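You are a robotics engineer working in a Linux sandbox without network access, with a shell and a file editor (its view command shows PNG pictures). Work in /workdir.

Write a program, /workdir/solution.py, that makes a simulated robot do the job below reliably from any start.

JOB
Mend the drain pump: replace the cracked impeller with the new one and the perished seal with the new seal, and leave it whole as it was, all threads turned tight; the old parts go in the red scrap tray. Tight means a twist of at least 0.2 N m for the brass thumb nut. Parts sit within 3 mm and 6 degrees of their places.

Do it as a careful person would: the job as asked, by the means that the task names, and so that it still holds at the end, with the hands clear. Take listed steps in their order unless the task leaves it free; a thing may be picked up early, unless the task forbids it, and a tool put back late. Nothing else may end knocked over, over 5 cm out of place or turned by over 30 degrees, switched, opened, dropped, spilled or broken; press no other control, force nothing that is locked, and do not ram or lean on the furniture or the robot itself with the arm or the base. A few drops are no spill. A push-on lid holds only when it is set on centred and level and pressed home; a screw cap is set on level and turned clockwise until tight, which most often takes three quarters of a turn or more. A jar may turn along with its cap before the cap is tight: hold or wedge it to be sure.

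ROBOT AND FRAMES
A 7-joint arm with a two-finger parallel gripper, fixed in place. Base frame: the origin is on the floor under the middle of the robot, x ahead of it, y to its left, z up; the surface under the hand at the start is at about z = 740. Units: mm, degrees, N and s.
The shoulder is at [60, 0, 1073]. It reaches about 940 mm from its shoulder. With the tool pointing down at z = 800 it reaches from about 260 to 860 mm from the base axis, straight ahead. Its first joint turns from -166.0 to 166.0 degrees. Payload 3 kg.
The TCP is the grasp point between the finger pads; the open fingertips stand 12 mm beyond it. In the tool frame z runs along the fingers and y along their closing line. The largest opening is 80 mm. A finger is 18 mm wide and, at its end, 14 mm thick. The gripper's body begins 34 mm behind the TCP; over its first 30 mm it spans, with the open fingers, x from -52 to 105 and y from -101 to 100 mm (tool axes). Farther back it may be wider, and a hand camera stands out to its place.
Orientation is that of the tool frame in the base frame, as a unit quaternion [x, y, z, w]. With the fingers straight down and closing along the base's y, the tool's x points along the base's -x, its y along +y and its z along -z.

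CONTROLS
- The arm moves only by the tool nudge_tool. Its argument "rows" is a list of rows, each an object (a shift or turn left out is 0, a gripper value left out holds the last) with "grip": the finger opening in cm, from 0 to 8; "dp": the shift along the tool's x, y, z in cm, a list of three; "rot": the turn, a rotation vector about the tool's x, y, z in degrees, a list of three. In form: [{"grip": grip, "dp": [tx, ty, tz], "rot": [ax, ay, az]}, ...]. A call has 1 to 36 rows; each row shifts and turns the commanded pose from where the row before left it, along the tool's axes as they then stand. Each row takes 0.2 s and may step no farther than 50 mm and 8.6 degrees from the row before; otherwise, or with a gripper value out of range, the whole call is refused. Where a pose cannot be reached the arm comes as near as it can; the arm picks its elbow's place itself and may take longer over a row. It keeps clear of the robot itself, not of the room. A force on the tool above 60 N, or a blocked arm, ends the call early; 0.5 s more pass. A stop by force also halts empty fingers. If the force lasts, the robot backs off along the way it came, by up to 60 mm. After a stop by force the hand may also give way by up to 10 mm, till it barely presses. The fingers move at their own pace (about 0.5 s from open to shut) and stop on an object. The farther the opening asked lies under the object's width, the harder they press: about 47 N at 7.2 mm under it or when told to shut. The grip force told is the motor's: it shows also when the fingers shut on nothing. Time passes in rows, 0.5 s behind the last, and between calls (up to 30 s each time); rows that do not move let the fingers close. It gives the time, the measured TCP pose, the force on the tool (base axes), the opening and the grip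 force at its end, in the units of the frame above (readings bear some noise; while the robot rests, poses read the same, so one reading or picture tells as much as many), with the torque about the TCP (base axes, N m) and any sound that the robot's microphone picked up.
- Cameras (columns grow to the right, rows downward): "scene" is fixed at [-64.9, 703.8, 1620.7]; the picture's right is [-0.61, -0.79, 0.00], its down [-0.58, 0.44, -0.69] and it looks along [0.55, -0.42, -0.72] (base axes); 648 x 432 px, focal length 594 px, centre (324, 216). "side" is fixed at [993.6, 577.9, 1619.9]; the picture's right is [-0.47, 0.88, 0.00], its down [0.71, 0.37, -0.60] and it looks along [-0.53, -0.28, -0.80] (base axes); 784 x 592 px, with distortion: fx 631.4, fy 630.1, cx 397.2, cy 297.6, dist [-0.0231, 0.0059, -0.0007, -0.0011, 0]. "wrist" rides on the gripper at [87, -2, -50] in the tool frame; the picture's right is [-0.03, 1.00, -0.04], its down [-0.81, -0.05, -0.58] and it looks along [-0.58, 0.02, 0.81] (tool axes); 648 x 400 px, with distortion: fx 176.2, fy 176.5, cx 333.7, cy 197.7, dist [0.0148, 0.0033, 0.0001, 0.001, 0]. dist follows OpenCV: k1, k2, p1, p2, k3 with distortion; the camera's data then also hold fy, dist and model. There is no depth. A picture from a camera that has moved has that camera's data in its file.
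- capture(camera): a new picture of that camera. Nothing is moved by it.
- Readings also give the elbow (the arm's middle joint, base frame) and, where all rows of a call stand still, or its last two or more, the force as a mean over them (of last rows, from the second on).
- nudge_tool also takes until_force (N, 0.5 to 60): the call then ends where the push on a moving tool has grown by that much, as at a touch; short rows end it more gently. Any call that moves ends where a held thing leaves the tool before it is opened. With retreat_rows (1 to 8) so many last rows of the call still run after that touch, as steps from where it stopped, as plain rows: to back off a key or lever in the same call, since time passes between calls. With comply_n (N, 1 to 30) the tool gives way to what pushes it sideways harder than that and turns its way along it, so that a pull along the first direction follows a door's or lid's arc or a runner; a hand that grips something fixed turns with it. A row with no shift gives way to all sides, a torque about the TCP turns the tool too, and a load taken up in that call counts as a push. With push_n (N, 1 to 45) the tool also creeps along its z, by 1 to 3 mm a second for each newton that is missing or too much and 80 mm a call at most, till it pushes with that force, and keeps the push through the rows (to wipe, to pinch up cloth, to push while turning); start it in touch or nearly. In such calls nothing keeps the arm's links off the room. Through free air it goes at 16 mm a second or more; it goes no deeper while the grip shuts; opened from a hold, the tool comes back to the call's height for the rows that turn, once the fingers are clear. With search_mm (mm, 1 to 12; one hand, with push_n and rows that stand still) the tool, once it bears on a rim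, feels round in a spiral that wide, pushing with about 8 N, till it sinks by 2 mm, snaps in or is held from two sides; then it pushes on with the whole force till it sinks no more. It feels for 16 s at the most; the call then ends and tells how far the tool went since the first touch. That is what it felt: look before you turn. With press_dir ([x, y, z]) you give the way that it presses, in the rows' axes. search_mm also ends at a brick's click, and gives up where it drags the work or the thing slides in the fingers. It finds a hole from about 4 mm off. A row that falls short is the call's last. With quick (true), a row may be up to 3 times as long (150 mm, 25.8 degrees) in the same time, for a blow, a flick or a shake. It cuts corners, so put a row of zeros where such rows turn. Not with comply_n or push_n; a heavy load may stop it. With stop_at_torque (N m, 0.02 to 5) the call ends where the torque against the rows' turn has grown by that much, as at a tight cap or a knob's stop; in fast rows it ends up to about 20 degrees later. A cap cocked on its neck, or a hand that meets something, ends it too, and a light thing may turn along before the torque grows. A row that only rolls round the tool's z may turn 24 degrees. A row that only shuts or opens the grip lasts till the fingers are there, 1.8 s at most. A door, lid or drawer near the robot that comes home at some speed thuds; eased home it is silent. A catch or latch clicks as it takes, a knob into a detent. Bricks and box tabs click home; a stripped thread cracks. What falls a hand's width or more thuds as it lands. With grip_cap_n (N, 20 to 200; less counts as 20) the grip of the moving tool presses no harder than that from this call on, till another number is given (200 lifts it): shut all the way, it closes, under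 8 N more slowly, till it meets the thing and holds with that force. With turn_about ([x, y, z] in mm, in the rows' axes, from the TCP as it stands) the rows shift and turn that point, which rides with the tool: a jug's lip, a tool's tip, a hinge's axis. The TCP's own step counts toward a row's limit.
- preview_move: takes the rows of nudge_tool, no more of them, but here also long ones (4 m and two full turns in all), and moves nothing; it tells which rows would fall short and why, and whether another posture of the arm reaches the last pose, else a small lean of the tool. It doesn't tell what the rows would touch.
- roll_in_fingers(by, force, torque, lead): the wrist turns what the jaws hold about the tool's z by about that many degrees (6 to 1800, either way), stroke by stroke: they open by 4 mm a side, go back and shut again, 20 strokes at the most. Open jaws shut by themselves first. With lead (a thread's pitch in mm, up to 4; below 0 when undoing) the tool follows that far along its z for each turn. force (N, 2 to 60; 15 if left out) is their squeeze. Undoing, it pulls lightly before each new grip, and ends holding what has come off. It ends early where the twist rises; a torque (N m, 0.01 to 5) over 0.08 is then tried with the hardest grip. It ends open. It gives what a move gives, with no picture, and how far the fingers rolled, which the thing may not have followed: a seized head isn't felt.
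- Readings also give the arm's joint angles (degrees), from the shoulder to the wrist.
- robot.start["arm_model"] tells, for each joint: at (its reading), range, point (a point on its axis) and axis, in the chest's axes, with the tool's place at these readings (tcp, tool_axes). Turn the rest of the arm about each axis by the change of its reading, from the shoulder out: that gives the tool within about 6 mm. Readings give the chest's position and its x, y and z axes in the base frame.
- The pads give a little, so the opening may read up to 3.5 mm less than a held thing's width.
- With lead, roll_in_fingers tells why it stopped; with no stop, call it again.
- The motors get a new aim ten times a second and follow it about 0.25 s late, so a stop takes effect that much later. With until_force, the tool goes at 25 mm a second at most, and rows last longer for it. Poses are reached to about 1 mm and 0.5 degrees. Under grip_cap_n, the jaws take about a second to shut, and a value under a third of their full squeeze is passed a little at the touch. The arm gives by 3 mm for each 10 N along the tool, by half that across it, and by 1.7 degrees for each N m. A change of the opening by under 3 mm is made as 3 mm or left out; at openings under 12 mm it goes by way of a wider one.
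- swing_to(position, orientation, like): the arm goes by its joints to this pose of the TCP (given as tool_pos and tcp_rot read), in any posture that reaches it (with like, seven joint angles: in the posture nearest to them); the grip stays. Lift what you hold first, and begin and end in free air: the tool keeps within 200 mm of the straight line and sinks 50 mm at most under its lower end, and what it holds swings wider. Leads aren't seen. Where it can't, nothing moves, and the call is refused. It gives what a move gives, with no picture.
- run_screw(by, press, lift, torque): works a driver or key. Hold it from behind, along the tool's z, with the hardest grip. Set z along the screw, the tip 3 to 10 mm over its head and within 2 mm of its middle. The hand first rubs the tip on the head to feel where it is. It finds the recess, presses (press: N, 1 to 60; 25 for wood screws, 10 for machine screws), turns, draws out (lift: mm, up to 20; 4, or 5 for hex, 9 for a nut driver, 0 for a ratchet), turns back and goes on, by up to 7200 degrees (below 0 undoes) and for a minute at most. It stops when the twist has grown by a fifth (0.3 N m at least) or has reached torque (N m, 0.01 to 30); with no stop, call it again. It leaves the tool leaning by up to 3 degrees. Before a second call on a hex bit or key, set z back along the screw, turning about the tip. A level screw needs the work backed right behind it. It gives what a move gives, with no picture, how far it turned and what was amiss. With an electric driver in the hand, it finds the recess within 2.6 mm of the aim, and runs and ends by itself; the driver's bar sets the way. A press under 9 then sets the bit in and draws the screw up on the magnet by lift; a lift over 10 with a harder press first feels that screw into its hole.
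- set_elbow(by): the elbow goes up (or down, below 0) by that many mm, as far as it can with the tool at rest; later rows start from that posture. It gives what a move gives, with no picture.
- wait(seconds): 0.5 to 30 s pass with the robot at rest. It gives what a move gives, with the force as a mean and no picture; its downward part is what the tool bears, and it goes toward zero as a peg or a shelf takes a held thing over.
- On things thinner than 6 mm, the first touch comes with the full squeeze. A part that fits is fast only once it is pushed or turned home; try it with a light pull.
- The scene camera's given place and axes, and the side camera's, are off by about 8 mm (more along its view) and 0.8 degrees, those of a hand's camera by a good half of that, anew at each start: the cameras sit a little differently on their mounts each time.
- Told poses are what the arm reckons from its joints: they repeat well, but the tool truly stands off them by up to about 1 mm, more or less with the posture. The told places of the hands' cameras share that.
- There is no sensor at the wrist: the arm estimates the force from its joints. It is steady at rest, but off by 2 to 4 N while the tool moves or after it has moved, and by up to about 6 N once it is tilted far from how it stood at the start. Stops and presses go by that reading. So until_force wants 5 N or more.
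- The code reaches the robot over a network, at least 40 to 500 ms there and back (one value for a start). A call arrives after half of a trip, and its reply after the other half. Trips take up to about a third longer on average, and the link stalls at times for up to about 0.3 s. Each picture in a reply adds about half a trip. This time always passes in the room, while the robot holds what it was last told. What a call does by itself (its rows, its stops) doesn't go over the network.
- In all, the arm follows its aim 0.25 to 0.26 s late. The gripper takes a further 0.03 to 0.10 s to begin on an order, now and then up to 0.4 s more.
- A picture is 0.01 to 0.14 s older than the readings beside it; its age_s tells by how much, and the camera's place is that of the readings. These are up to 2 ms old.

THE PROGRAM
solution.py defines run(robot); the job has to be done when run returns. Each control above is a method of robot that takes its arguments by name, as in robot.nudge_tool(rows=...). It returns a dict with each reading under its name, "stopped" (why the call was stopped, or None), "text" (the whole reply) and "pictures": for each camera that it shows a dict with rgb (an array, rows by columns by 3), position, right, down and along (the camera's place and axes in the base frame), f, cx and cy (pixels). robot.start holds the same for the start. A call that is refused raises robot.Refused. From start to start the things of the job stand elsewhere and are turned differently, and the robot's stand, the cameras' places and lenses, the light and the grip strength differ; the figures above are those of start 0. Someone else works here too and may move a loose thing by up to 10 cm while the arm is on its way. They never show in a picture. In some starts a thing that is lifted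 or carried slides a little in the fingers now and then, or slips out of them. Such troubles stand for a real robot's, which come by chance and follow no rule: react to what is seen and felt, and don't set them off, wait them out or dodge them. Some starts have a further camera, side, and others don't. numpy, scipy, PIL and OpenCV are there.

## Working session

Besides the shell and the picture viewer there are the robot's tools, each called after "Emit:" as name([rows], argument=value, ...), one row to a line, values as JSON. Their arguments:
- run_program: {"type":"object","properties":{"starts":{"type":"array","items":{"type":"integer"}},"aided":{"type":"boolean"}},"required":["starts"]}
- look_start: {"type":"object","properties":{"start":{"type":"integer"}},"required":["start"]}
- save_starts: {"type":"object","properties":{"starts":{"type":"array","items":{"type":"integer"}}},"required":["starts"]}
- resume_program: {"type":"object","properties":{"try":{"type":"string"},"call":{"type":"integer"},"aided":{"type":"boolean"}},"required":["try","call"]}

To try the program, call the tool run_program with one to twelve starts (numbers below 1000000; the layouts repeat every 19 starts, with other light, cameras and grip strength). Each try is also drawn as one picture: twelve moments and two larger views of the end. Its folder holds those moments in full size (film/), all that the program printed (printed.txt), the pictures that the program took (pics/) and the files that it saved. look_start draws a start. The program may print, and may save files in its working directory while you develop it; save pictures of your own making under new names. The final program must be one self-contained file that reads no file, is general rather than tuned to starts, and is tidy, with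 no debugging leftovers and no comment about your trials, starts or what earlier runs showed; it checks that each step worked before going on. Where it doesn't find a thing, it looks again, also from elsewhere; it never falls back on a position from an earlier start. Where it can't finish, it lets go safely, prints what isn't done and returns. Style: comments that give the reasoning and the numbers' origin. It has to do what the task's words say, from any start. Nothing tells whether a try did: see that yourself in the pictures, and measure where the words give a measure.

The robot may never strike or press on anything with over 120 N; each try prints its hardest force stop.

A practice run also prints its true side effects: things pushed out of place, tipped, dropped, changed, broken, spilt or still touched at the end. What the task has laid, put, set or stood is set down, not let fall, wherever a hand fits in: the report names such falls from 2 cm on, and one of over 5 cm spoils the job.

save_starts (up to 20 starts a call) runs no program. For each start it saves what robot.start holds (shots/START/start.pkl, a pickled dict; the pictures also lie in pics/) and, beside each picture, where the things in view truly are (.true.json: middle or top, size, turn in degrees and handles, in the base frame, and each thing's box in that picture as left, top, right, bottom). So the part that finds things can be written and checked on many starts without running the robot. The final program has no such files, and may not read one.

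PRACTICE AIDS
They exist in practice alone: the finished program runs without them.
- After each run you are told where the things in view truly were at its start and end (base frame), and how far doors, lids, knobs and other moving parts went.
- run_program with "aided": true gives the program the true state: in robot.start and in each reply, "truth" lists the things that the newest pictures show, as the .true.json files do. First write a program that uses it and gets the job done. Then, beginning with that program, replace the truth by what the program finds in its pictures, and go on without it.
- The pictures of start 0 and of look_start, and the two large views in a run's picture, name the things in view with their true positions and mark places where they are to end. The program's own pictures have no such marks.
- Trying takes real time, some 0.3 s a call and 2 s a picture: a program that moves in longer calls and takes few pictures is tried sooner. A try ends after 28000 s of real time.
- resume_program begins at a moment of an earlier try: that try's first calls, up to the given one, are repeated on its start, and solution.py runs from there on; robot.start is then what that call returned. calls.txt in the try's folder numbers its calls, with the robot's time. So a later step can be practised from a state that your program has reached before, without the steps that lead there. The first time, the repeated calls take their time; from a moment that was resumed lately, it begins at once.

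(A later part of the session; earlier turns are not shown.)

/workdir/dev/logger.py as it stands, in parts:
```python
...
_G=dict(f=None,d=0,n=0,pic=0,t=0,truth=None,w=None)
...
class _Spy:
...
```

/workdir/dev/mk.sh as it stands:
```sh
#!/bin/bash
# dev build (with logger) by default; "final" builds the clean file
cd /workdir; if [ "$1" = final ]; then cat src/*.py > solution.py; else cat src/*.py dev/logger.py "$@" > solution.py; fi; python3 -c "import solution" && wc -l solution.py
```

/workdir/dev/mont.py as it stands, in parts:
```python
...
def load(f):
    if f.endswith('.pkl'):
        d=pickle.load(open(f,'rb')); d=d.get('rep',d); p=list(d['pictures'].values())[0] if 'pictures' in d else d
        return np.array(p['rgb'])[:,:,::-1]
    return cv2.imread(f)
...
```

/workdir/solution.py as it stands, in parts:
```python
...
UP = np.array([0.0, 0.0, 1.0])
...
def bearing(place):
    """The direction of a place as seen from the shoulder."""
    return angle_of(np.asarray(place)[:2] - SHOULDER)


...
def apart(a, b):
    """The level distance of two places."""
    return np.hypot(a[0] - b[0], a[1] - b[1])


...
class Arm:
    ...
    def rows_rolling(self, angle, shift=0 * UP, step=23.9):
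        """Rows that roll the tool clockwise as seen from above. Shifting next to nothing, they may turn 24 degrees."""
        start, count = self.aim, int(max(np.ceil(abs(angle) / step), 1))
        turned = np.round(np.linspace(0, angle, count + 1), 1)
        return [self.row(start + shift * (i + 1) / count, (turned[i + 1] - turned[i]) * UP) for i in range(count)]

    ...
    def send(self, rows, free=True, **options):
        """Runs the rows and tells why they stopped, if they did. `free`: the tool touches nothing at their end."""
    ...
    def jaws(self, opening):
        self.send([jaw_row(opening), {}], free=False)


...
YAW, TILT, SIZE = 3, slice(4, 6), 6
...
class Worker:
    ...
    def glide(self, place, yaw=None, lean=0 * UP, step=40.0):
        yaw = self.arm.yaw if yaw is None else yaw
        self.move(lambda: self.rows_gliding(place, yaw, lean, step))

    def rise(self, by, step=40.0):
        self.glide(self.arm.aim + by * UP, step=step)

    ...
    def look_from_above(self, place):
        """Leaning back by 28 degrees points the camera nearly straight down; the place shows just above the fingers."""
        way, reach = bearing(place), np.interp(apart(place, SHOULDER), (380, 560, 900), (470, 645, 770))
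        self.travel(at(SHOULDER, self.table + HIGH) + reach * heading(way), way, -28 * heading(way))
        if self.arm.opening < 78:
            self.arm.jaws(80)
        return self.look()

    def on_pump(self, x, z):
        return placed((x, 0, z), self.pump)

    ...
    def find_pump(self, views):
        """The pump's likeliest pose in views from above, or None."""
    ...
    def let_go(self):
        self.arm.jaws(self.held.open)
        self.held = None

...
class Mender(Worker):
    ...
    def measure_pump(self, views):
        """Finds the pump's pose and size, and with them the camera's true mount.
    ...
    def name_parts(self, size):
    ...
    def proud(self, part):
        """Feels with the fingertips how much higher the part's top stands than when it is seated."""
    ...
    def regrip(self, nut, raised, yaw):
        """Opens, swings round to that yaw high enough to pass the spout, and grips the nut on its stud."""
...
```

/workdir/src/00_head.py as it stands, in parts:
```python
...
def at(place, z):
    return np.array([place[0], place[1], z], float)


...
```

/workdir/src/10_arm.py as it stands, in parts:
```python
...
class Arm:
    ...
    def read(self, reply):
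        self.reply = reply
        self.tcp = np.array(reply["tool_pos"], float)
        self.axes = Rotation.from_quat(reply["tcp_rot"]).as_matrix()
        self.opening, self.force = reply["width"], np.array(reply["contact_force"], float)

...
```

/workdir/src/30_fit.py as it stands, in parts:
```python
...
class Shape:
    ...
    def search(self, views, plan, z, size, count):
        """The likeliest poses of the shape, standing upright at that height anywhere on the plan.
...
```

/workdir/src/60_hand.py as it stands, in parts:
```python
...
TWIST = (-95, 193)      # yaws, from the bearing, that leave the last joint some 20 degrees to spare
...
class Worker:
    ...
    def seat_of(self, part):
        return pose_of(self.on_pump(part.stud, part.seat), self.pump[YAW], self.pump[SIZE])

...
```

Emit:
run_program(starts=[112,113,114,115,116,117,118,119,120,121,122,123], aided=false)

```text
start 112: the program ran to its end; ended at 851 s after 372 calls; force stops 0; side effects: none; picture: runs/059_start112/film.png
truly, at the start (base frame, mm): drain pump middle [628.0, 293.0, 795.0], turned -73.0 degrees; new impeller middle [693.0, 121.0, 758.0], turned -154.0 degrees; new seal middle [639.0, -57.0, 756.0], turned -99.0 degrees; pump cover middle [628.0, 293.0, 846.0], turned -73.0 degrees; brass thumb nut middle [612.0, 345.0, 841.0], turned -73.0 degrees; brass thumb nut middle [645.0, 241.0, 841.0], turned -73.0 degrees; perished seal middle [628.0, 293.0, 823.0], turned -73.0 degrees; pump scrap top [642.0, 508.0, 745.0], turned -83.0 degrees; peas tin middle [422.0, 111.0, 796.0], turned -4.0 degrees
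truly, at the end (base frame, mm): drain pump middle [628.0, 293.0, 795.0], turned -72.0 degrees; new impeller middle [628.0, 292.0, 827.0], turned -131.0 degrees; new seal middle [628.0, 293.0, 823.0], turned 15.0 degrees; pump cover middle [628.0, 293.0, 846.0], turned -72.0 degrees; brass thumb nut middle [611.0, 344.0, 841.0], turned -76.0 degrees; brass thumb nut middle [644.0, 241.0, 841.0], turned -84.0 degrees; cracked impeller middle [592.0, 486.0, 762.0], turned -68.0 degrees; perished seal middle [678.0, 501.0, 748.0], turned -84.0 degrees; pump scrap top [643.0, 509.0, 745.0], turned -83.0 degrees; red scrap tray middle [643.0, 509.0, 753.0], turned -83.0 degrees; peas tin middle [422.0, 111.0, 796.0], turned -4.0 degrees
The pump is put together with its new parts.

start 113: the program ran to its end; ended at 755 s after 369 calls; force stops 0; side effects: none; picture: runs/059_start113/film.png
truly, at the start (base frame, mm): drain pump middle [747.0, 218.0, 789.0], turned -133.0 degrees; new impeller middle [788.0, 32.0, 755.0], turned 19.0 degrees; new seal middle [649.0, -13.0, 753.0], turned -101.0 degrees; pump cover middle [747.0, 218.0, 838.0], turned -133.0 degrees; brass thumb nut middle [782.0, 255.0, 833.0], turned -133.0 degrees; brass thumb nut middle [712.0, 181.0, 833.0], turned -133.0 degrees; cracked impeller middle [747.0, 218.0, 820.0], turned -133.0 degrees; pump scrap top [635.0, 553.0, 743.0], turned -114.0 degrees; spares board middle [597.0, -3.0, 744.0], turned -101.0 degrees; lubricant can middle [506.0, 360.0, 833.0], turned 83.0 degrees
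truly, at the end (base frame, mm): drain pump middle [746.0, 218.0, 789.0], turned -133.0 degrees; new impeller middle [746.0, 218.0, 820.0], turned 50.0 degrees; new seal middle [746.0, 218.0, 816.0], turned -45.0 degrees; pump cover middle [746.0, 217.0, 838.0], turned -133.0 degrees; brass thumb nut middle [781.0, 255.0, 833.0], turned 105.0 degrees; brass thumb nut middle [711.0, 181.0, 833.0], turned 109.0 degrees; cracked impeller middle [589.0, 550.0, 759.0], turned -115.0 degrees; perished seal middle [660.0, 522.0, 746.0], turned -119.0 degrees; pump scrap top [635.0, 554.0, 743.0], turned -114.0 degrees; pickles jar middle [946.0, 84.0, 801.0], turned 163.0 degrees; lubricant can middle [506.0, 360.0, 833.0], turned 83.0 degrees
The pump is put together with its new parts.

start 114: the program ran to its end; ended at 903 s after 486 calls; force stops 0; side effects: none; picture: runs/059_start114/film.png
truly, at the start (base frame, mm): drain pump middle [443.0, 399.0, 794.0], turned -72.0 degrees; new impeller middle [480.0, 152.0, 757.0], turned -1.0 degrees; new seal middle [544.0, 36.0, 756.0], turned -79.0 degrees; pump cover middle [443.0, 399.0, 845.0], turned -72.0 degrees; brass thumb nut middle [426.0, 450.0, 840.0], turned -72.0 degrees; brass thumb nut middle [461.0, 348.0, 840.0], turned -72.0 degrees; pump scrap top [548.0, 588.0, 744.0], turned -133.0 degrees; peaches jar middle [336.0, 182.0, 803.0], turned 137.0 degrees
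truly, at the end (base frame, mm): drain pump middle [444.0, 399.0, 794.0], turned -71.0 degrees; new impeller middle [445.0, 399.0, 826.0], turned -12.0 degrees; new seal middle [445.0, 399.0, 822.0], turned 17.0 degrees; pump cover middle [444.0, 399.0, 845.0], turned -72.0 degrees; brass thumb nut middle [427.0, 450.0, 840.0], turned -40.0 degrees; brass thumb nut middle [461.0, 348.0, 840.0], turned 19.0 degrees; cracked impeller middle [576.0, 541.0, 761.0], turned 80.0 degrees; perished seal middle [532.0, 593.0, 747.0], turned -134.0 degrees; pump scrap top [548.0, 588.0, 744.0], turned -133.0 degrees; red scrap tray middle [548.0, 588.0, 752.0], turned -133.0 degrees; peaches jar middle [336.0, 182.0, 803.0], turned 137.0 degrees
The pump is put together with its new parts.

start 115: the program ran to its end; ended at 772 s after 371 calls; force stops 0; side effects: none; picture: runs/059_start115/film.png
truly, at the start (base frame, mm): drain pump middle [485.0, 474.0, 785.0], turned -49.0 degrees; new impeller middle [644.0, 141.0, 750.0], turned 175.0 degrees; new seal middle [543.0, 123.0, 749.0], turned -75.0 degrees; pump cover middle [485.0, 474.0, 833.0], turned -49.0 degrees; brass thumb nut middle [452.0, 512.0, 828.0], turned -49.0 degrees; brass thumb nut middle [519.0, 435.0, 828.0], turned -49.0 degrees; perished seal middle [485.0, 474.0, 811.0], turned -49.0 degrees; pump scrap top [352.0, 612.0, 738.0], turned -66.0 degrees; rice box middle [381.0, 292.0, 829.0], turned 67.0 degrees; red scrap tray middle [352.0, 612.0, 747.0], turned -66.0 degrees
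truly, at the end (base frame, mm): drain pump middle [485.0, 474.0, 785.0], turned -49.0 degrees; new impeller middle [484.0, 474.0, 815.0], turned -171.0 degrees; new seal middle [485.0, 474.0, 811.0], turned 40.0 degrees; pump cover middle [485.0, 474.0, 833.0], turned -49.0 degrees; brass thumb nut middle [451.0, 512.0, 828.0], turned -12.0 degrees; brass thumb nut middle [518.0, 435.0, 828.0], turned -16.0 degrees; cracked impeller middle [315.0, 570.0, 754.0], turned -18.0 degrees; perished seal middle [392.0, 609.0, 741.0], turned -71.0 degrees; pump scrap top [352.0, 612.0, 738.0], turned -66.0 degrees; rice box middle [381.0, 292.0, 829.0], turned 67.0 degrees; red scrap tray middle [352.0, 612.0, 747.0], turned -66.0 degrees
The pump is put together with its new parts.

start 116: the program ran to its end; ended at 775 s after 385 calls; force stops 0; side effects: none; picture: runs/059_start116/film.png
truly, at the start (base frame, mm): drain pump middle [467.0, 391.0, 788.0], turned -142.0 degrees; new impeller middle [524.0, 240.0, 751.0], turned 33.0 degrees; new seal middle [668.0, 121.0, 748.0], turned -68.0 degrees; pump cover middle [467.0, 391.0, 840.0], turned -142.0 degrees; brass thumb nut middle [510.0, 424.0, 834.0], turned -142.0 degrees; brass thumb nut middle [424.0, 357.0, 834.0], turned -142.0 degrees; perished seal middle [467.0, 391.0, 816.0], turned -142.0 degrees; pump scrap top [332.0, 613.0, 737.0], turned -89.0 degrees; lubricant can middle [115.0, 529.0, 828.0], turned 19.0 degrees; red scrap tray middle [332.0, 613.0, 746.0], turned -89.0 degrees
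truly, at the end (base frame, mm): drain pump middle [467.0, 390.0, 788.0], turned -142.0 degrees; new impeller middle [467.0, 390.0, 820.0], turned 38.0 degrees; new seal middle [467.0, 390.0, 816.0], turned -52.0 degrees; pump cover middle [468.0, 390.0, 840.0], turned -142.0 degrees; brass thumb nut middle [510.0, 424.0, 834.0], turned -160.0 degrees; brass thumb nut middle [424.0, 356.0, 834.0], turned -156.0 degrees; cracked impeller middle [293.0, 602.0, 755.0], turned -127.0 degrees; perished seal middle [369.0, 610.0, 741.0], turned -91.0 degrees; pump scrap top [333.0, 615.0, 737.0], turned -89.0 degrees; red scrap tray middle [333.0, 615.0, 746.0], turned -89.0 degrees
The pump is put together with its new parts.

start 117: the program ran to its end; ended at 659 s after 339 calls; force stops 0; side effects: none; picture: runs/059_start117/film.png
truly, at the start (base frame, mm): drain pump middle [643.0, 250.0, 795.0], turned -131.0 degrees; new impeller middle [531.0, 41.0, 764.0], turned -63.0 degrees; new seal middle [579.0, -26.0, 756.0], turned -110.0 degrees; pump cover middle [643.0, 250.0, 846.0], turned -131.0 degrees; brass thumb nut middle [679.0, 291.0, 841.0], turned -131.0 degrees; brass thumb nut middle [607.0, 209.0, 841.0], turned -131.0 degrees; pump scrap top [508.0, 541.0, 744.0], turned -89.0 degrees; pickles jar middle [360.0, 318.0, 803.0], turned 93.0 degrees; spares board middle [529.0, -9.0, 746.0], turned -110.0 degrees
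truly, at the end (base frame, mm): drain pump middle [642.0, 251.0, 795.0], turned -131.0 degrees; new impeller middle [642.0, 251.0, 827.0], turned -71.0 degrees; new seal middle [642.0, 251.0, 823.0], turned -41.0 degrees; pump cover middle [642.0, 252.0, 846.0], turned -131.0 degrees; brass thumb nut middle [678.0, 292.0, 841.0], turned 12.0 degrees; brass thumb nut middle [606.0, 210.0, 841.0], turned 8.0 degrees; cracked impeller middle [457.0, 523.0, 762.0], turned -112.0 degrees; perished seal middle [544.0, 532.0, 748.0], turned -89.0 degrees; pump scrap top [508.0, 541.0, 744.0], turned -89.0 degrees; pickles jar middle [360.0, 318.0, 803.0], turned 93.0 degrees
The pump is put together with its new parts.

start 118: the program ran to its end; ended at 787 s after 348 calls; force stops 0; side effects: none; picture: runs/059_start118/film.png
truly, at the start (base frame, mm): drain pump middle [655.0, 185.0, 785.0], turned -96.0 degrees; new impeller middle [392.0, 58.0, 749.0], turned 120.0 degrees; new seal middle [547.0, -155.0, 748.0], turned -103.0 degrees; pump cover middle [655.0, 185.0, 835.0], turned -96.0 degrees; brass thumb nut middle [661.0, 238.0, 829.0], turned -96.0 degrees; brass thumb nut middle [650.0, 133.0, 829.0], turned -96.0 degrees; pump scrap top [648.0, 393.0, 736.0], turned -99.0 degrees
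truly, at the end (base frame, mm): drain pump middle [654.0, 186.0, 785.0], turned -95.0 degrees; new impeller middle [654.0, 185.0, 816.0], turned 147.0 degrees; new seal middle [654.0, 186.0, 812.0], turned -5.0 degrees; pump cover middle [655.0, 186.0, 835.0], turned -95.0 degrees; brass thumb nut middle [658.0, 238.0, 829.0], turned 131.0 degrees; brass thumb nut middle [649.0, 133.0, 829.0], turned 115.0 degrees; cracked impeller middle [603.0, 380.0, 753.0], turned -88.0 degrees; perished seal middle [682.0, 373.0, 739.0], turned -100.0 degrees; pump scrap top [650.0, 394.0, 736.0], turned -99.0 degrees; red scrap tray middle [650.0, 394.0, 745.0], turned -99.0 degrees
The pump is put together with its new parts.

start 119: the program ran to its end; ended at 719 s after 364 calls; force stops 0; side effects: none; picture: runs/059_start119/film.png
truly, at the start (base frame, mm): drain pump middle [607.0, 464.0, 796.0], turned -127.0 degrees; new impeller middle [750.0, 61.0, 760.0], turned -50.0 degrees; new seal middle [532.0, 95.0, 758.0], turned -94.0 degrees; pump cover middle [607.0, 464.0, 848.0], turned -127.0 degrees; brass thumb nut middle [639.0, 507.0, 842.0], turned -127.0 degrees; brass thumb nut middle [574.0, 421.0, 842.0], turned -127.0 degrees; perished seal middle [607.0, 464.0, 824.0], turned -127.0 degrees; pump scrap top [533.0, 675.0, 747.0], turned -79.0 degrees
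truly, at the end (base frame, mm): drain pump middle [606.0, 464.0, 796.0], turned -127.0 degrees; new impeller middle [606.0, 464.0, 829.0], turned -69.0 degrees; new seal middle [606.0, 464.0, 824.0], turned -37.0 degrees; pump cover middle [607.0, 464.0, 848.0], turned -127.0 degrees; brass thumb nut middle [639.0, 507.0, 842.0], turned 99.0 degrees; brass thumb nut middle [574.0, 420.0, 842.0], turned 100.0 degrees; cracked impeller middle [491.0, 649.0, 764.0], turned -120.0 degrees; perished seal middle [570.0, 669.0, 750.0], turned -80.0 degrees; pump scrap top [535.0, 678.0, 747.0], turned -79.0 degrees; red scrap tray middle [535.0, 678.0, 756.0], turned -79.0 degrees
The pump is put together with its new parts.

start 120: the program ran to its end; ended at 715 s after 340 calls; force stops 0; side effects: none; picture: runs/059_start120/film.png
truly, at the start (base frame, mm): drain pump middle [546.0, 568.0, 798.0], turned -96.0 degrees; new impeller middle [425.0, 384.0, 764.0], turned -82.0 degrees; new seal middle [645.0, 207.0, 763.0], turned -75.0 degrees; pump cover middle [546.0, 568.0, 846.0], turned -96.0 degrees; brass thumb nut middle [552.0, 619.0, 841.0], turned -96.0 degrees; brass thumb nut middle [541.0, 518.0, 841.0], turned -96.0 degrees; pump scrap top [477.0, 733.0, 752.0], turned -61.0 degrees; lubricant can middle [335.0, 521.0, 842.0], turned 64.0 degrees; peas tin middle [391.0, 269.0, 802.0], turned 173.0 degrees
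truly, at the end (base frame, mm): drain pump middle [546.0, 568.0, 798.0], turned -97.0 degrees; new impeller middle [546.0, 568.0, 828.0], turned -156.0 degrees; new seal middle [546.0, 568.0, 825.0], turned -8.0 degrees; pump cover middle [545.0, 568.0, 846.0], turned -97.0 degrees; brass thumb nut middle [552.0, 618.0, 841.0], turned -80.0 degrees; brass thumb nut middle [540.0, 517.0, 841.0], turned -46.0 degrees; cracked impeller middle [443.0, 691.0, 768.0], turned -94.0 degrees; perished seal middle [513.0, 736.0, 755.0], turned -72.0 degrees; pump scrap top [468.0, 731.0, 752.0], turned -60.0 degrees; lubricant can middle [335.0, 521.0, 842.0], turned 64.0 degrees; red scrap tray middle [468.0, 731.0, 761.0], turned -60.0 degrees
The pump is put together with its new parts.

start 121: the program ran to its end; ended at 784 s after 360 calls; force stops 0; side effects: none; picture: runs/059_start121/film.png
truly, at the start (base frame, mm): drain pump middle [810.0, 213.0, 799.0], turned -83.0 degrees; new impeller middle [499.0, 155.0, 763.0], turned 22.0 degrees; new seal middle [667.0, -99.0, 761.0], turned -112.0 degrees; pump cover middle [810.0, 213.0, 849.0], turned -83.0 degrees; brass thumb nut middle [804.0, 265.0, 844.0], turned -83.0 degrees; brass thumb nut middle [817.0, 160.0, 844.0], turned -83.0 degrees; perished seal middle [810.0, 213.0, 826.0], turned -83.0 degrees; pump scrap top [760.0, 490.0, 750.0], turned -102.0 degrees; peaches jar middle [574.0, 327.0, 809.0], turned 155.0 degrees
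truly, at the end (base frame, mm): drain pump middle [808.0, 212.0, 799.0], turned -83.0 degrees; new impeller middle [808.0, 212.0, 830.0], turned -26.0 degrees; new seal middle [808.0, 212.0, 826.0], turned 6.0 degrees; pump cover middle [809.0, 212.0, 849.0], turned -83.0 degrees; brass thumb nut middle [802.0, 265.0, 844.0], turned 134.0 degrees; brass thumb nut middle [814.0, 160.0, 844.0], turned 165.0 degrees; cracked impeller middle [708.0, 478.0, 767.0], turned -72.0 degrees; perished seal middle [790.0, 467.0, 754.0], turned -104.0 degrees; pump scrap top [760.0, 490.0, 750.0], turned -102.0 degrees; peaches jar middle [574.0, 327.0, 809.0], turned 155.0 degrees; red scrap tray middle [760.0, 490.0, 759.0], turned -102.0 degrees; rice box middle [941.0, -67.0, 841.0], turned -47.0 degrees
The pump is put together with its new parts.

start 122: the program ran to its end; ended at 772 s after 394 calls; force stops 0; side effects: none; picture: runs/059_start122/film.png
truly, at the start (base frame, mm): drain pump middle [540.0, 525.0, 787.0], turned -84.0 degrees; new impeller middle [386.0, 321.0, 749.0], turned -46.0 degrees; new seal middle [636.0, 236.0, 747.0], turned -71.0 degrees; pump cover middle [540.0, 525.0, 840.0], turned -84.0 degrees; brass thumb nut middle [534.0, 580.0, 835.0], turned -84.0 degrees; brass thumb nut middle [545.0, 469.0, 835.0], turned -84.0 degrees; pump scrap top [483.0, 749.0, 736.0], turned -116.0 degrees; hand cream tube middle [342.0, 480.0, 824.0], turned -126.0 degrees
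truly, at the end (base frame, mm): drain pump middle [538.0, 524.0, 787.0], turned -84.0 degrees; new impeller middle [539.0, 524.0, 820.0], turned -82.0 degrees; new seal middle [538.0, 525.0, 816.0], turned 5.0 degrees; pump cover middle [538.0, 525.0, 840.0], turned -84.0 degrees; brass thumb nut middle [533.0, 580.0, 835.0], turned 88.0 degrees; brass thumb nut middle [544.0, 469.0, 835.0], turned -38.0 degrees; cracked impeller middle [427.0, 748.0, 753.0], turned -80.0 degrees; perished seal middle [508.0, 719.0, 739.0], turned -117.0 degrees; pump scrap top [483.0, 749.0, 736.0], turned -116.0 degrees; hand cream tube middle [342.0, 480.0, 824.0], turned -126.0 degrees; red scrap tray middle [483.0, 749.0, 745.0], turned -116.0 degrees
Trying again, as the thumb nut has jammed short of the cover.
The pump is put together with its new parts.

start 123: the program ran to its end; ended at 764 s after 373 calls; force stops 0; side effects: none; picture: runs/059_start123/film.png
truly, at the start (base frame, mm): drain pump middle [521.0, 394.0, 794.0], turned -45.0 degrees; new impeller middle [790.0, 236.0, 759.0], turned 144.0 degrees; new seal middle [642.0, 123.0, 759.0], turned -88.0 degrees; pump cover middle [521.0, 394.0, 843.0], turned -45.0 degrees; brass thumb nut middle [485.0, 430.0, 838.0], turned -45.0 degrees; brass thumb nut middle [558.0, 357.0, 838.0], turned -45.0 degrees; perished seal middle [521.0, 394.0, 821.0], turned -45.0 degrees; pump scrap top [559.0, 640.0, 746.0], turned -80.0 degrees; spares board middle [593.0, 121.0, 749.0], turned -88.0 degrees; black beans tin middle [762.0, 421.0, 798.0], turned -3.0 degrees
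truly, at the end (base frame, mm): drain pump middle [521.0, 393.0, 794.0], turned -45.0 degrees; new impeller middle [521.0, 394.0, 825.0], turned 138.0 degrees; new seal middle [522.0, 394.0, 821.0], turned 44.0 degrees; pump cover middle [521.0, 394.0, 843.0], turned -46.0 degrees; brass thumb nut middle [485.0, 430.0, 838.0], turned 25.0 degrees; brass thumb nut middle [557.0, 357.0, 838.0], turned 24.0 degrees; cracked impeller middle [512.0, 613.0, 763.0], turned -42.0 degrees; perished seal middle [596.0, 634.0, 750.0], turned -78.0 degrees; pump scrap top [560.0, 640.0, 746.0], turned -80.0 degrees; black beans tin middle [762.0, 421.0, 798.0], turned -3.0 degrees; red scrap tray middle [560.0, 640.0, 754.0], turned -80.0 degrees
The pump is put together with its new parts.
```

```bash
cd /workdir && cp solution.py bak/final_059.py
cat > dev/x3.py <<'E'
def run(robot):
    _G.update(f=open('log.txt','w'),d=0,n=0,pic=0); robot=_Spy(robot)
    try:
        w=Mender(robot); _G['w']=w; arm=w.arm
        views=[w.look_from_above(arm.tcp)]
        w.pump=w.find_pump(views); w.measure_pump(views); w.name_parts(w.pump[SIZE])
        def yaw():
            t=[t for t in robot.capture(camera='wrist')['truth'] if 'nut' in t['name'] and apart(t['centre'],arm.tcp)<20]
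            return round(t[0]['yaw']) if t else None
        for nut in w.nuts:
            w.rise(30); y=bearing(w.pump)+45
            w.glide(w.on_pump(nut.stud,nut.seat+40)+nut.grip*UP,y); arm.jaws(50)
            o=[f'nut {arm.tcp[:2].round()} yaw {yaw()} proud {w.proud(nut):.1f}']
            w.regrip(nut,0,y)
            for i in range(7):
                arm.send(arm.rows_rolling(4 if i else .1,step=2)+[{}]*3,free=False)
                o.append(f"{4*i}:{arm.reply['torque'][2]}")
            w.let_go(); w.rise(35); o.append(f'then yaw {yaw()}'); print(*o)
    except Exception: print(_tb.format_exc()[-300:])
E
dev/mk.sh dev/x3.py
```

```text
1929 solution.py
```

Emit:
resume_program(try="059_start122", call=394, aided=true)

```text
start 122: the program ran to its end; ended at 848 s after 54 calls; force stops 0; side effects: none; picture: runs/060_start122/film.png
truly, at the start (base frame, mm): drain pump middle [540.0, 525.0, 787.0], turned -84.0 degrees; new impeller middle [386.0, 321.0, 749.0], turned -46.0 degrees; new seal middle [636.0, 236.0, 747.0], turned -71.0 degrees; pump cover middle [540.0, 525.0, 840.0], turned -84.0 degrees; brass thumb nut middle [534.0, 580.0, 835.0], turned -84.0 degrees; brass thumb nut middle [545.0, 469.0, 835.0], turned -84.0 degrees; pump scrap top [483.0, 749.0, 736.0], turned -116.0 degrees; hand cream tube middle [342.0, 480.0, 824.0], turned -126.0 degrees
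truly, at the end (base frame, mm): drain pump middle [538.0, 524.0, 787.0], turned -84.0 degrees; new impeller middle [538.0, 524.0, 820.0], turned -82.0 degrees; new seal middle [538.0, 525.0, 816.0], turned 5.0 degrees; pump cover middle [538.0, 525.0, 840.0], turned -85.0 degrees; brass thumb nut middle [533.0, 580.0, 835.0], turned 71.0 degrees; brass thumb nut middle [544.0, 469.0, 835.0], turned -53.0 degrees; cracked impeller middle [427.0, 748.0, 753.0], turned -80.0 degrees; perished seal middle [508.0, 719.0, 739.0], turned -117.0 degrees; pump scrap top [483.0, 749.0, 736.0], turned -116.0 degrees; red scrap tray middle [483.0, 749.0, 745.0], turned -116.0 degrees; hand cream tube middle [342.0, 480.0, 824.0], turned -126.0 degrees; spares board middle [591.0, 221.0, 737.0], turned -71.0 degrees
nut [544. 469.] yaw -38 proud 0.8 0:0.2 4:0.8 8:1.06 12:0.69 16:0.68 20:0.73 24:1.02 then yaw -53
nut [532. 580.] yaw 88 proud 0.9 0:0.08 4:0.26 8:0.33 12:0.69 16:0.28 20:0.56 24:0.63 then yaw 71
```

```bash
cd /workdir
cat > dev/x3.py <<'E'
def run(robot):
    _G.update(f=open('log.txt','w'),d=0,n=0,pic=0); robot=_Spy(robot)
    try:
        w=Mender(robot); _G['w']=w; arm=w.arm
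        views=[w.look_from_above(arm.tcp)]
        w.pump=w.find_pump(views); w.measure_pump(views); w.name_parts(w.pump[SIZE])
        def yaw():
            t=[t for t in robot.r.capture(camera='wrist')['truth'] if 'nut' in t['name'] and apart(t['centre'],arm.tcp)<20]
            return round(t[0]['yaw']) if t else None
        nut=max(w.nuts,key=lambda n:w.seat_of(n)[1])
        w.rise(30); b=bearing(w.pump); y=b+45; first,last=b+TWIST[0],b+TWIST[1]
        w.glide(w.on_pump(nut.stud,nut.seat+40)+nut.grip*UP,y)
        w.regrip(nut,0,y); print('start',yaw())
        for way,n in ((-1,10),(1,14),(-1,14)):
            o=[]
            for i in range(n):
                T=[]
                for j in range(3):
                    arm.send(arm.rows_rolling(2*way)+[{}]*2,free=False); T.append(arm.reply['torque'][2])
                o.append(f"{yaw()}:{np.mean(T):.2f}")
            print(*o)
        for k in range(8):
            w.regrip(nut,0,first); arm.send(arm.rows_rolling(-8,step=2)+arm.rows_rolling(-32,step=4)+arm.rows_rolling(-70-17*k)+[{}],free=False)
            w.regrip(nut,0,last); a=yaw()
            s1=arm.send(arm.rows_rolling(arm.yaw-first)+[{}],free=False,stop_at_torque=.35); c=yaw()
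            w.regrip(nut,0,last); s2=arm.send(arm.rows_rolling(48,step=4),free=False,stop_at_torque=.35)
            print(a,bool(s1),c,bool(s2),round(last-arm.yaw),yaw())
        w.let_go(); w.rise(80)
    except Exception: print(_tb.format_exc()[-300:])
E
dev/mk.sh dev/x3.py
```

```text
1939 solution.py
```

Emit:
resume_program(try="059_start122", call=394, aided=true)

```text
start 122: the program ran to its end; ended at 1136 s after 269 calls; force stops 0; side effects: none; picture: runs/061_start122/film.png
truly, at the start (base frame, mm): drain pump middle [540.0, 525.0, 787.0], turned -84.0 degrees; new impeller middle [386.0, 321.0, 749.0], turned -46.0 degrees; new seal middle [636.0, 236.0, 747.0], turned -71.0 degrees; pump cover middle [540.0, 525.0, 840.0], turned -84.0 degrees; brass thumb nut middle [534.0, 580.0, 835.0], turned -84.0 degrees; brass thumb nut middle [545.0, 469.0, 835.0], turned -84.0 degrees; pump scrap top [483.0, 749.0, 736.0], turned -116.0 degrees; hand cream tube middle [342.0, 480.0, 824.0], turned -126.0 degrees
truly, at the end (base frame, mm): drain pump middle [537.0, 525.0, 787.0], turned -83.0 degrees; pump cover middle [537.0, 525.0, 840.0], turned -83.0 degrees; brass thumb nut middle [530.0, 580.0, 835.0], turned 63.0 degrees; brass thumb nut middle [544.0, 469.0, 835.0], turned -36.0 degrees; cracked impeller middle [427.0, 748.0, 753.0], turned -80.0 degrees; perished seal middle [508.0, 719.0, 739.0], turned -117.0 degrees; pump scrap top [483.0, 749.0, 736.0], turned -116.0 degrees; hand cream tube middle [342.0, 480.0, 824.0], turned -126.0 degrees; red scrap tray middle [483.0, 749.0, 745.0], turned -116.0 degrees; spares board middle [591.0, 221.0, 737.0], turned -71.0 degrees
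start 88
94:0.20 100:0.41 106:0.08 111:0.14 117:0.19 123:0.18 129:0.20 135:0.27 141:0.27 146:0.32
141:0.34 135:0.28 129:0.31 123:0.20 117:0.17 111:0.14 104:0.14 99:0.14 93:0.13 87:0.18 81:0.08 76:0.35 71:0.49 70:0.66
70:-0.15 71:-0.09 72:-0.11 76:-0.06 82:-0.09 87:-0.03 94:0.11 100:0.28 106:0.12 112:0.08 118:0.16 124:0.41 130:0.37 136:0.24
-114 True 92 True 4 88
-145 True 115 True 10 106
-110 True 78 True 0 77
-122 True 79 True 2 75
-107 True 93 True 5 88
-77 True 102 True 21 84
-64 True 101 True 8 95
-36 True 63 True 1 63
```

```bash
cd /workdir
cat > dev/x3.py <<'E'
def run(robot):
    _G.update(f=open('log.txt','w'),d=0,n=0,pic=0); robot=_Spy(robot)
    try:
        w=Mender(robot); _G['w']=w; arm=w.arm
        b=bearing(arm.tcp); first,last=b+TWIST[0],b+TWIST[1]
        w.glide(at(arm.tcp,920),last); D={}
        def tz(): return [arm.yaw-b,arm.reply['time'],*arm.reply['torque'],*arm.reply['contact_force']]
        for k,(step,n) in enumerate(((6,45),(-6,45),(6,45),(-6,45),(1,30),(0,12))):
            D[k]=[]
            for i in range(n):
                arm.send(arm.rows_rolling(step)+[{}]*2,free=False); D[k].append(tz())
        D['jaw']=[]
        for i in range(12): arm.jaws(30+8*(i%2)); D['jaw'].append(tz())
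        _pk.dump(D,open('tz.pkl','wb'))
        for th in (.25,.35,.5):
            for step in (23.9,4):
                o=[]
                for i in range(6):
                    w.glide(arm.aim,last)
                    s=arm.send(arm.rows_rolling(288 if step>5 else 140,step=step),free=False,stop_at_torque=th); o.append(round(last-arm.yaw) if s else '-')
                print(th,step,*o)
        print(arm.reply['text'][:600])
    except Exception: print(_tb.format_exc()[-300:])
E
dev/mk.sh dev/x3.py
```

```text
1933 solution.py
```

Emit:
resume_program(try="059_start122", call=394, aided=true)

```text
start 122: the program ran to its end; ended at 1352 s after 307 calls; force stops 0; side effects: none; picture: runs/062_start122/film.png
truly, at the start (base frame, mm): drain pump middle [540.0, 525.0, 787.0], turned -84.0 degrees; new impeller middle [386.0, 321.0, 749.0], turned -46.0 degrees; new seal middle [636.0, 236.0, 747.0], turned -71.0 degrees; pump cover middle [540.0, 525.0, 840.0], turned -84.0 degrees; brass thumb nut middle [534.0, 580.0, 835.0], turned -84.0 degrees; brass thumb nut middle [545.0, 469.0, 835.0], turned -84.0 degrees; pump scrap top [483.0, 749.0, 736.0], turned -116.0 degrees; hand cream tube middle [342.0, 480.0, 824.0], turned -126.0 degrees
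truly, at the end (base frame, mm): drain pump middle [538.0, 524.0, 787.0], turned -84.0 degrees; new impeller middle [539.0, 524.0, 820.0], turned -82.0 degrees; pump cover middle [538.0, 525.0, 840.0], turned -84.0 degrees; brass thumb nut middle [533.0, 580.0, 835.0], turned 88.0 degrees; brass thumb nut middle [544.0, 469.0, 835.0], turned -38.0 degrees; cracked impeller middle [427.0, 748.0, 753.0], turned -80.0 degrees; perished seal middle [508.0, 719.0, 739.0], turned -117.0 degrees; pump scrap top [483.0, 749.0, 736.0], turned -116.0 degrees; hand cream tube middle [342.0, 480.0, 824.0], turned -126.0 degrees; red scrap tray middle [483.0, 749.0, 745.0], turned -116.0 degrees; spares board middle [591.0, 221.0, 737.0], turned -71.0 degrees
0.25 23.9 - - - - 286 -
0.25 4 136 15 - - 22 -
0.35 23.9 - - - - - -
0.35 4 - - - - - -
0.5 23.9 - - - - - -
0.5 4 - - - - - -
time: 1352.0
tool_pos: [533.6, 578.3, 919.7]
tcp_rot: [0.785, -0.62, 0.0, 0.0]
contact_force: [0.6, -0.5, 0.1]
torque: [0.18, 0.07, 0.09]
width: 38.4
gripper_force: 0.0
joint angles: [36.9, 47.0, 20.0, 72.9, -16.3, 62.8, -44.9]
elbow: [270.0, 192.9, 1232.1]
joints allow a turn about the tool's z of: [180.0, -180.0]
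chest position: [0.1, 0.0, 1073.0]
chest axes: [[1.0, 0.0, 0.0], [0.0, 1.0, 0.0], [0.0, 0.0, 1.0]]
```

```bash
cd /workdir && python3 - <<'E'
import pickle,numpy as np,re,glob
np.set_printoptions(precision=2,suppress=True,linewidth=200)
D={k:np.array(v) for k,v in pickle.load(open('runs/062_start122/tz.pkl','rb')).items()}
for k,v in D.items():
    t=v[:,4]; c=t-t.mean(); print(k,'mean %.2f sd %.3f'%(t.mean(),t.std()),'ac',np.array([np.mean(c[i:]*c[:-i])/c.var() for i in (1,2,4)]),'corrF',np.array([np.corrcoef(t,v[:,j])[0,1] for j in (5,6,7)]))
print('repeat',np.corrcoef(D[0][:,4],D[2][:,4])[0,1].round(2),np.corrcoef(D[1][:,4],D[3][:,4])[0,1].round(2))
L=open('runs/061_start122/log.txt').read().splitlines()
for i,l in enumerate(L):
    if 'stop_at_torque' in l:
        g=lambda l:re.search(r'Tz (\S+) w (\S+)',l).groups()
        print(g(L[i-1]),g(l),l[l.find('STOP'):][8:14],end=' | ' if 'n14' in l else '\n')
E
```

```text
0 mean 0.26 sd 0.096 ac [ 0.19 -0.21  0.19] corrF [-0.07  0.01  0.03]
1 mean 0.21 sd 0.101 ac [0.31 0.19 0.18] corrF [-0.06 -0.01  0.07]
2 mean 0.21 sd 0.080 ac [ 0.27 -0.13 -0.14] corrF [ 0.16 -0.18 -0.15]
3 mean 0.23 sd 0.100 ac [ 0.05 -0.14 -0.29] corrF [-0.31  0.1  -0.02]
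4 mean 0.16 sd 0.075 ac [0.81 0.71 0.5 ] corrF [-0.09 -0.14 -0.34]
5 mean 0.21 sd 0.010 ac [0.7  0.23 0.13] corrF [ 0.26 -0.61 -0.45]
jaw mean 0.20 sd 0.006 ac [-0.02  0.02 -0.29] corrF [-0.37 -0.13  0.18]
repeat -0.02 0.05Traceback (most recent call last):
  File "<stdin>", line 11, in <module>
  File "<stdin>", line 10, in <lambda>
AttributeError: 'NoneType' object has no attribute 'groups'
```

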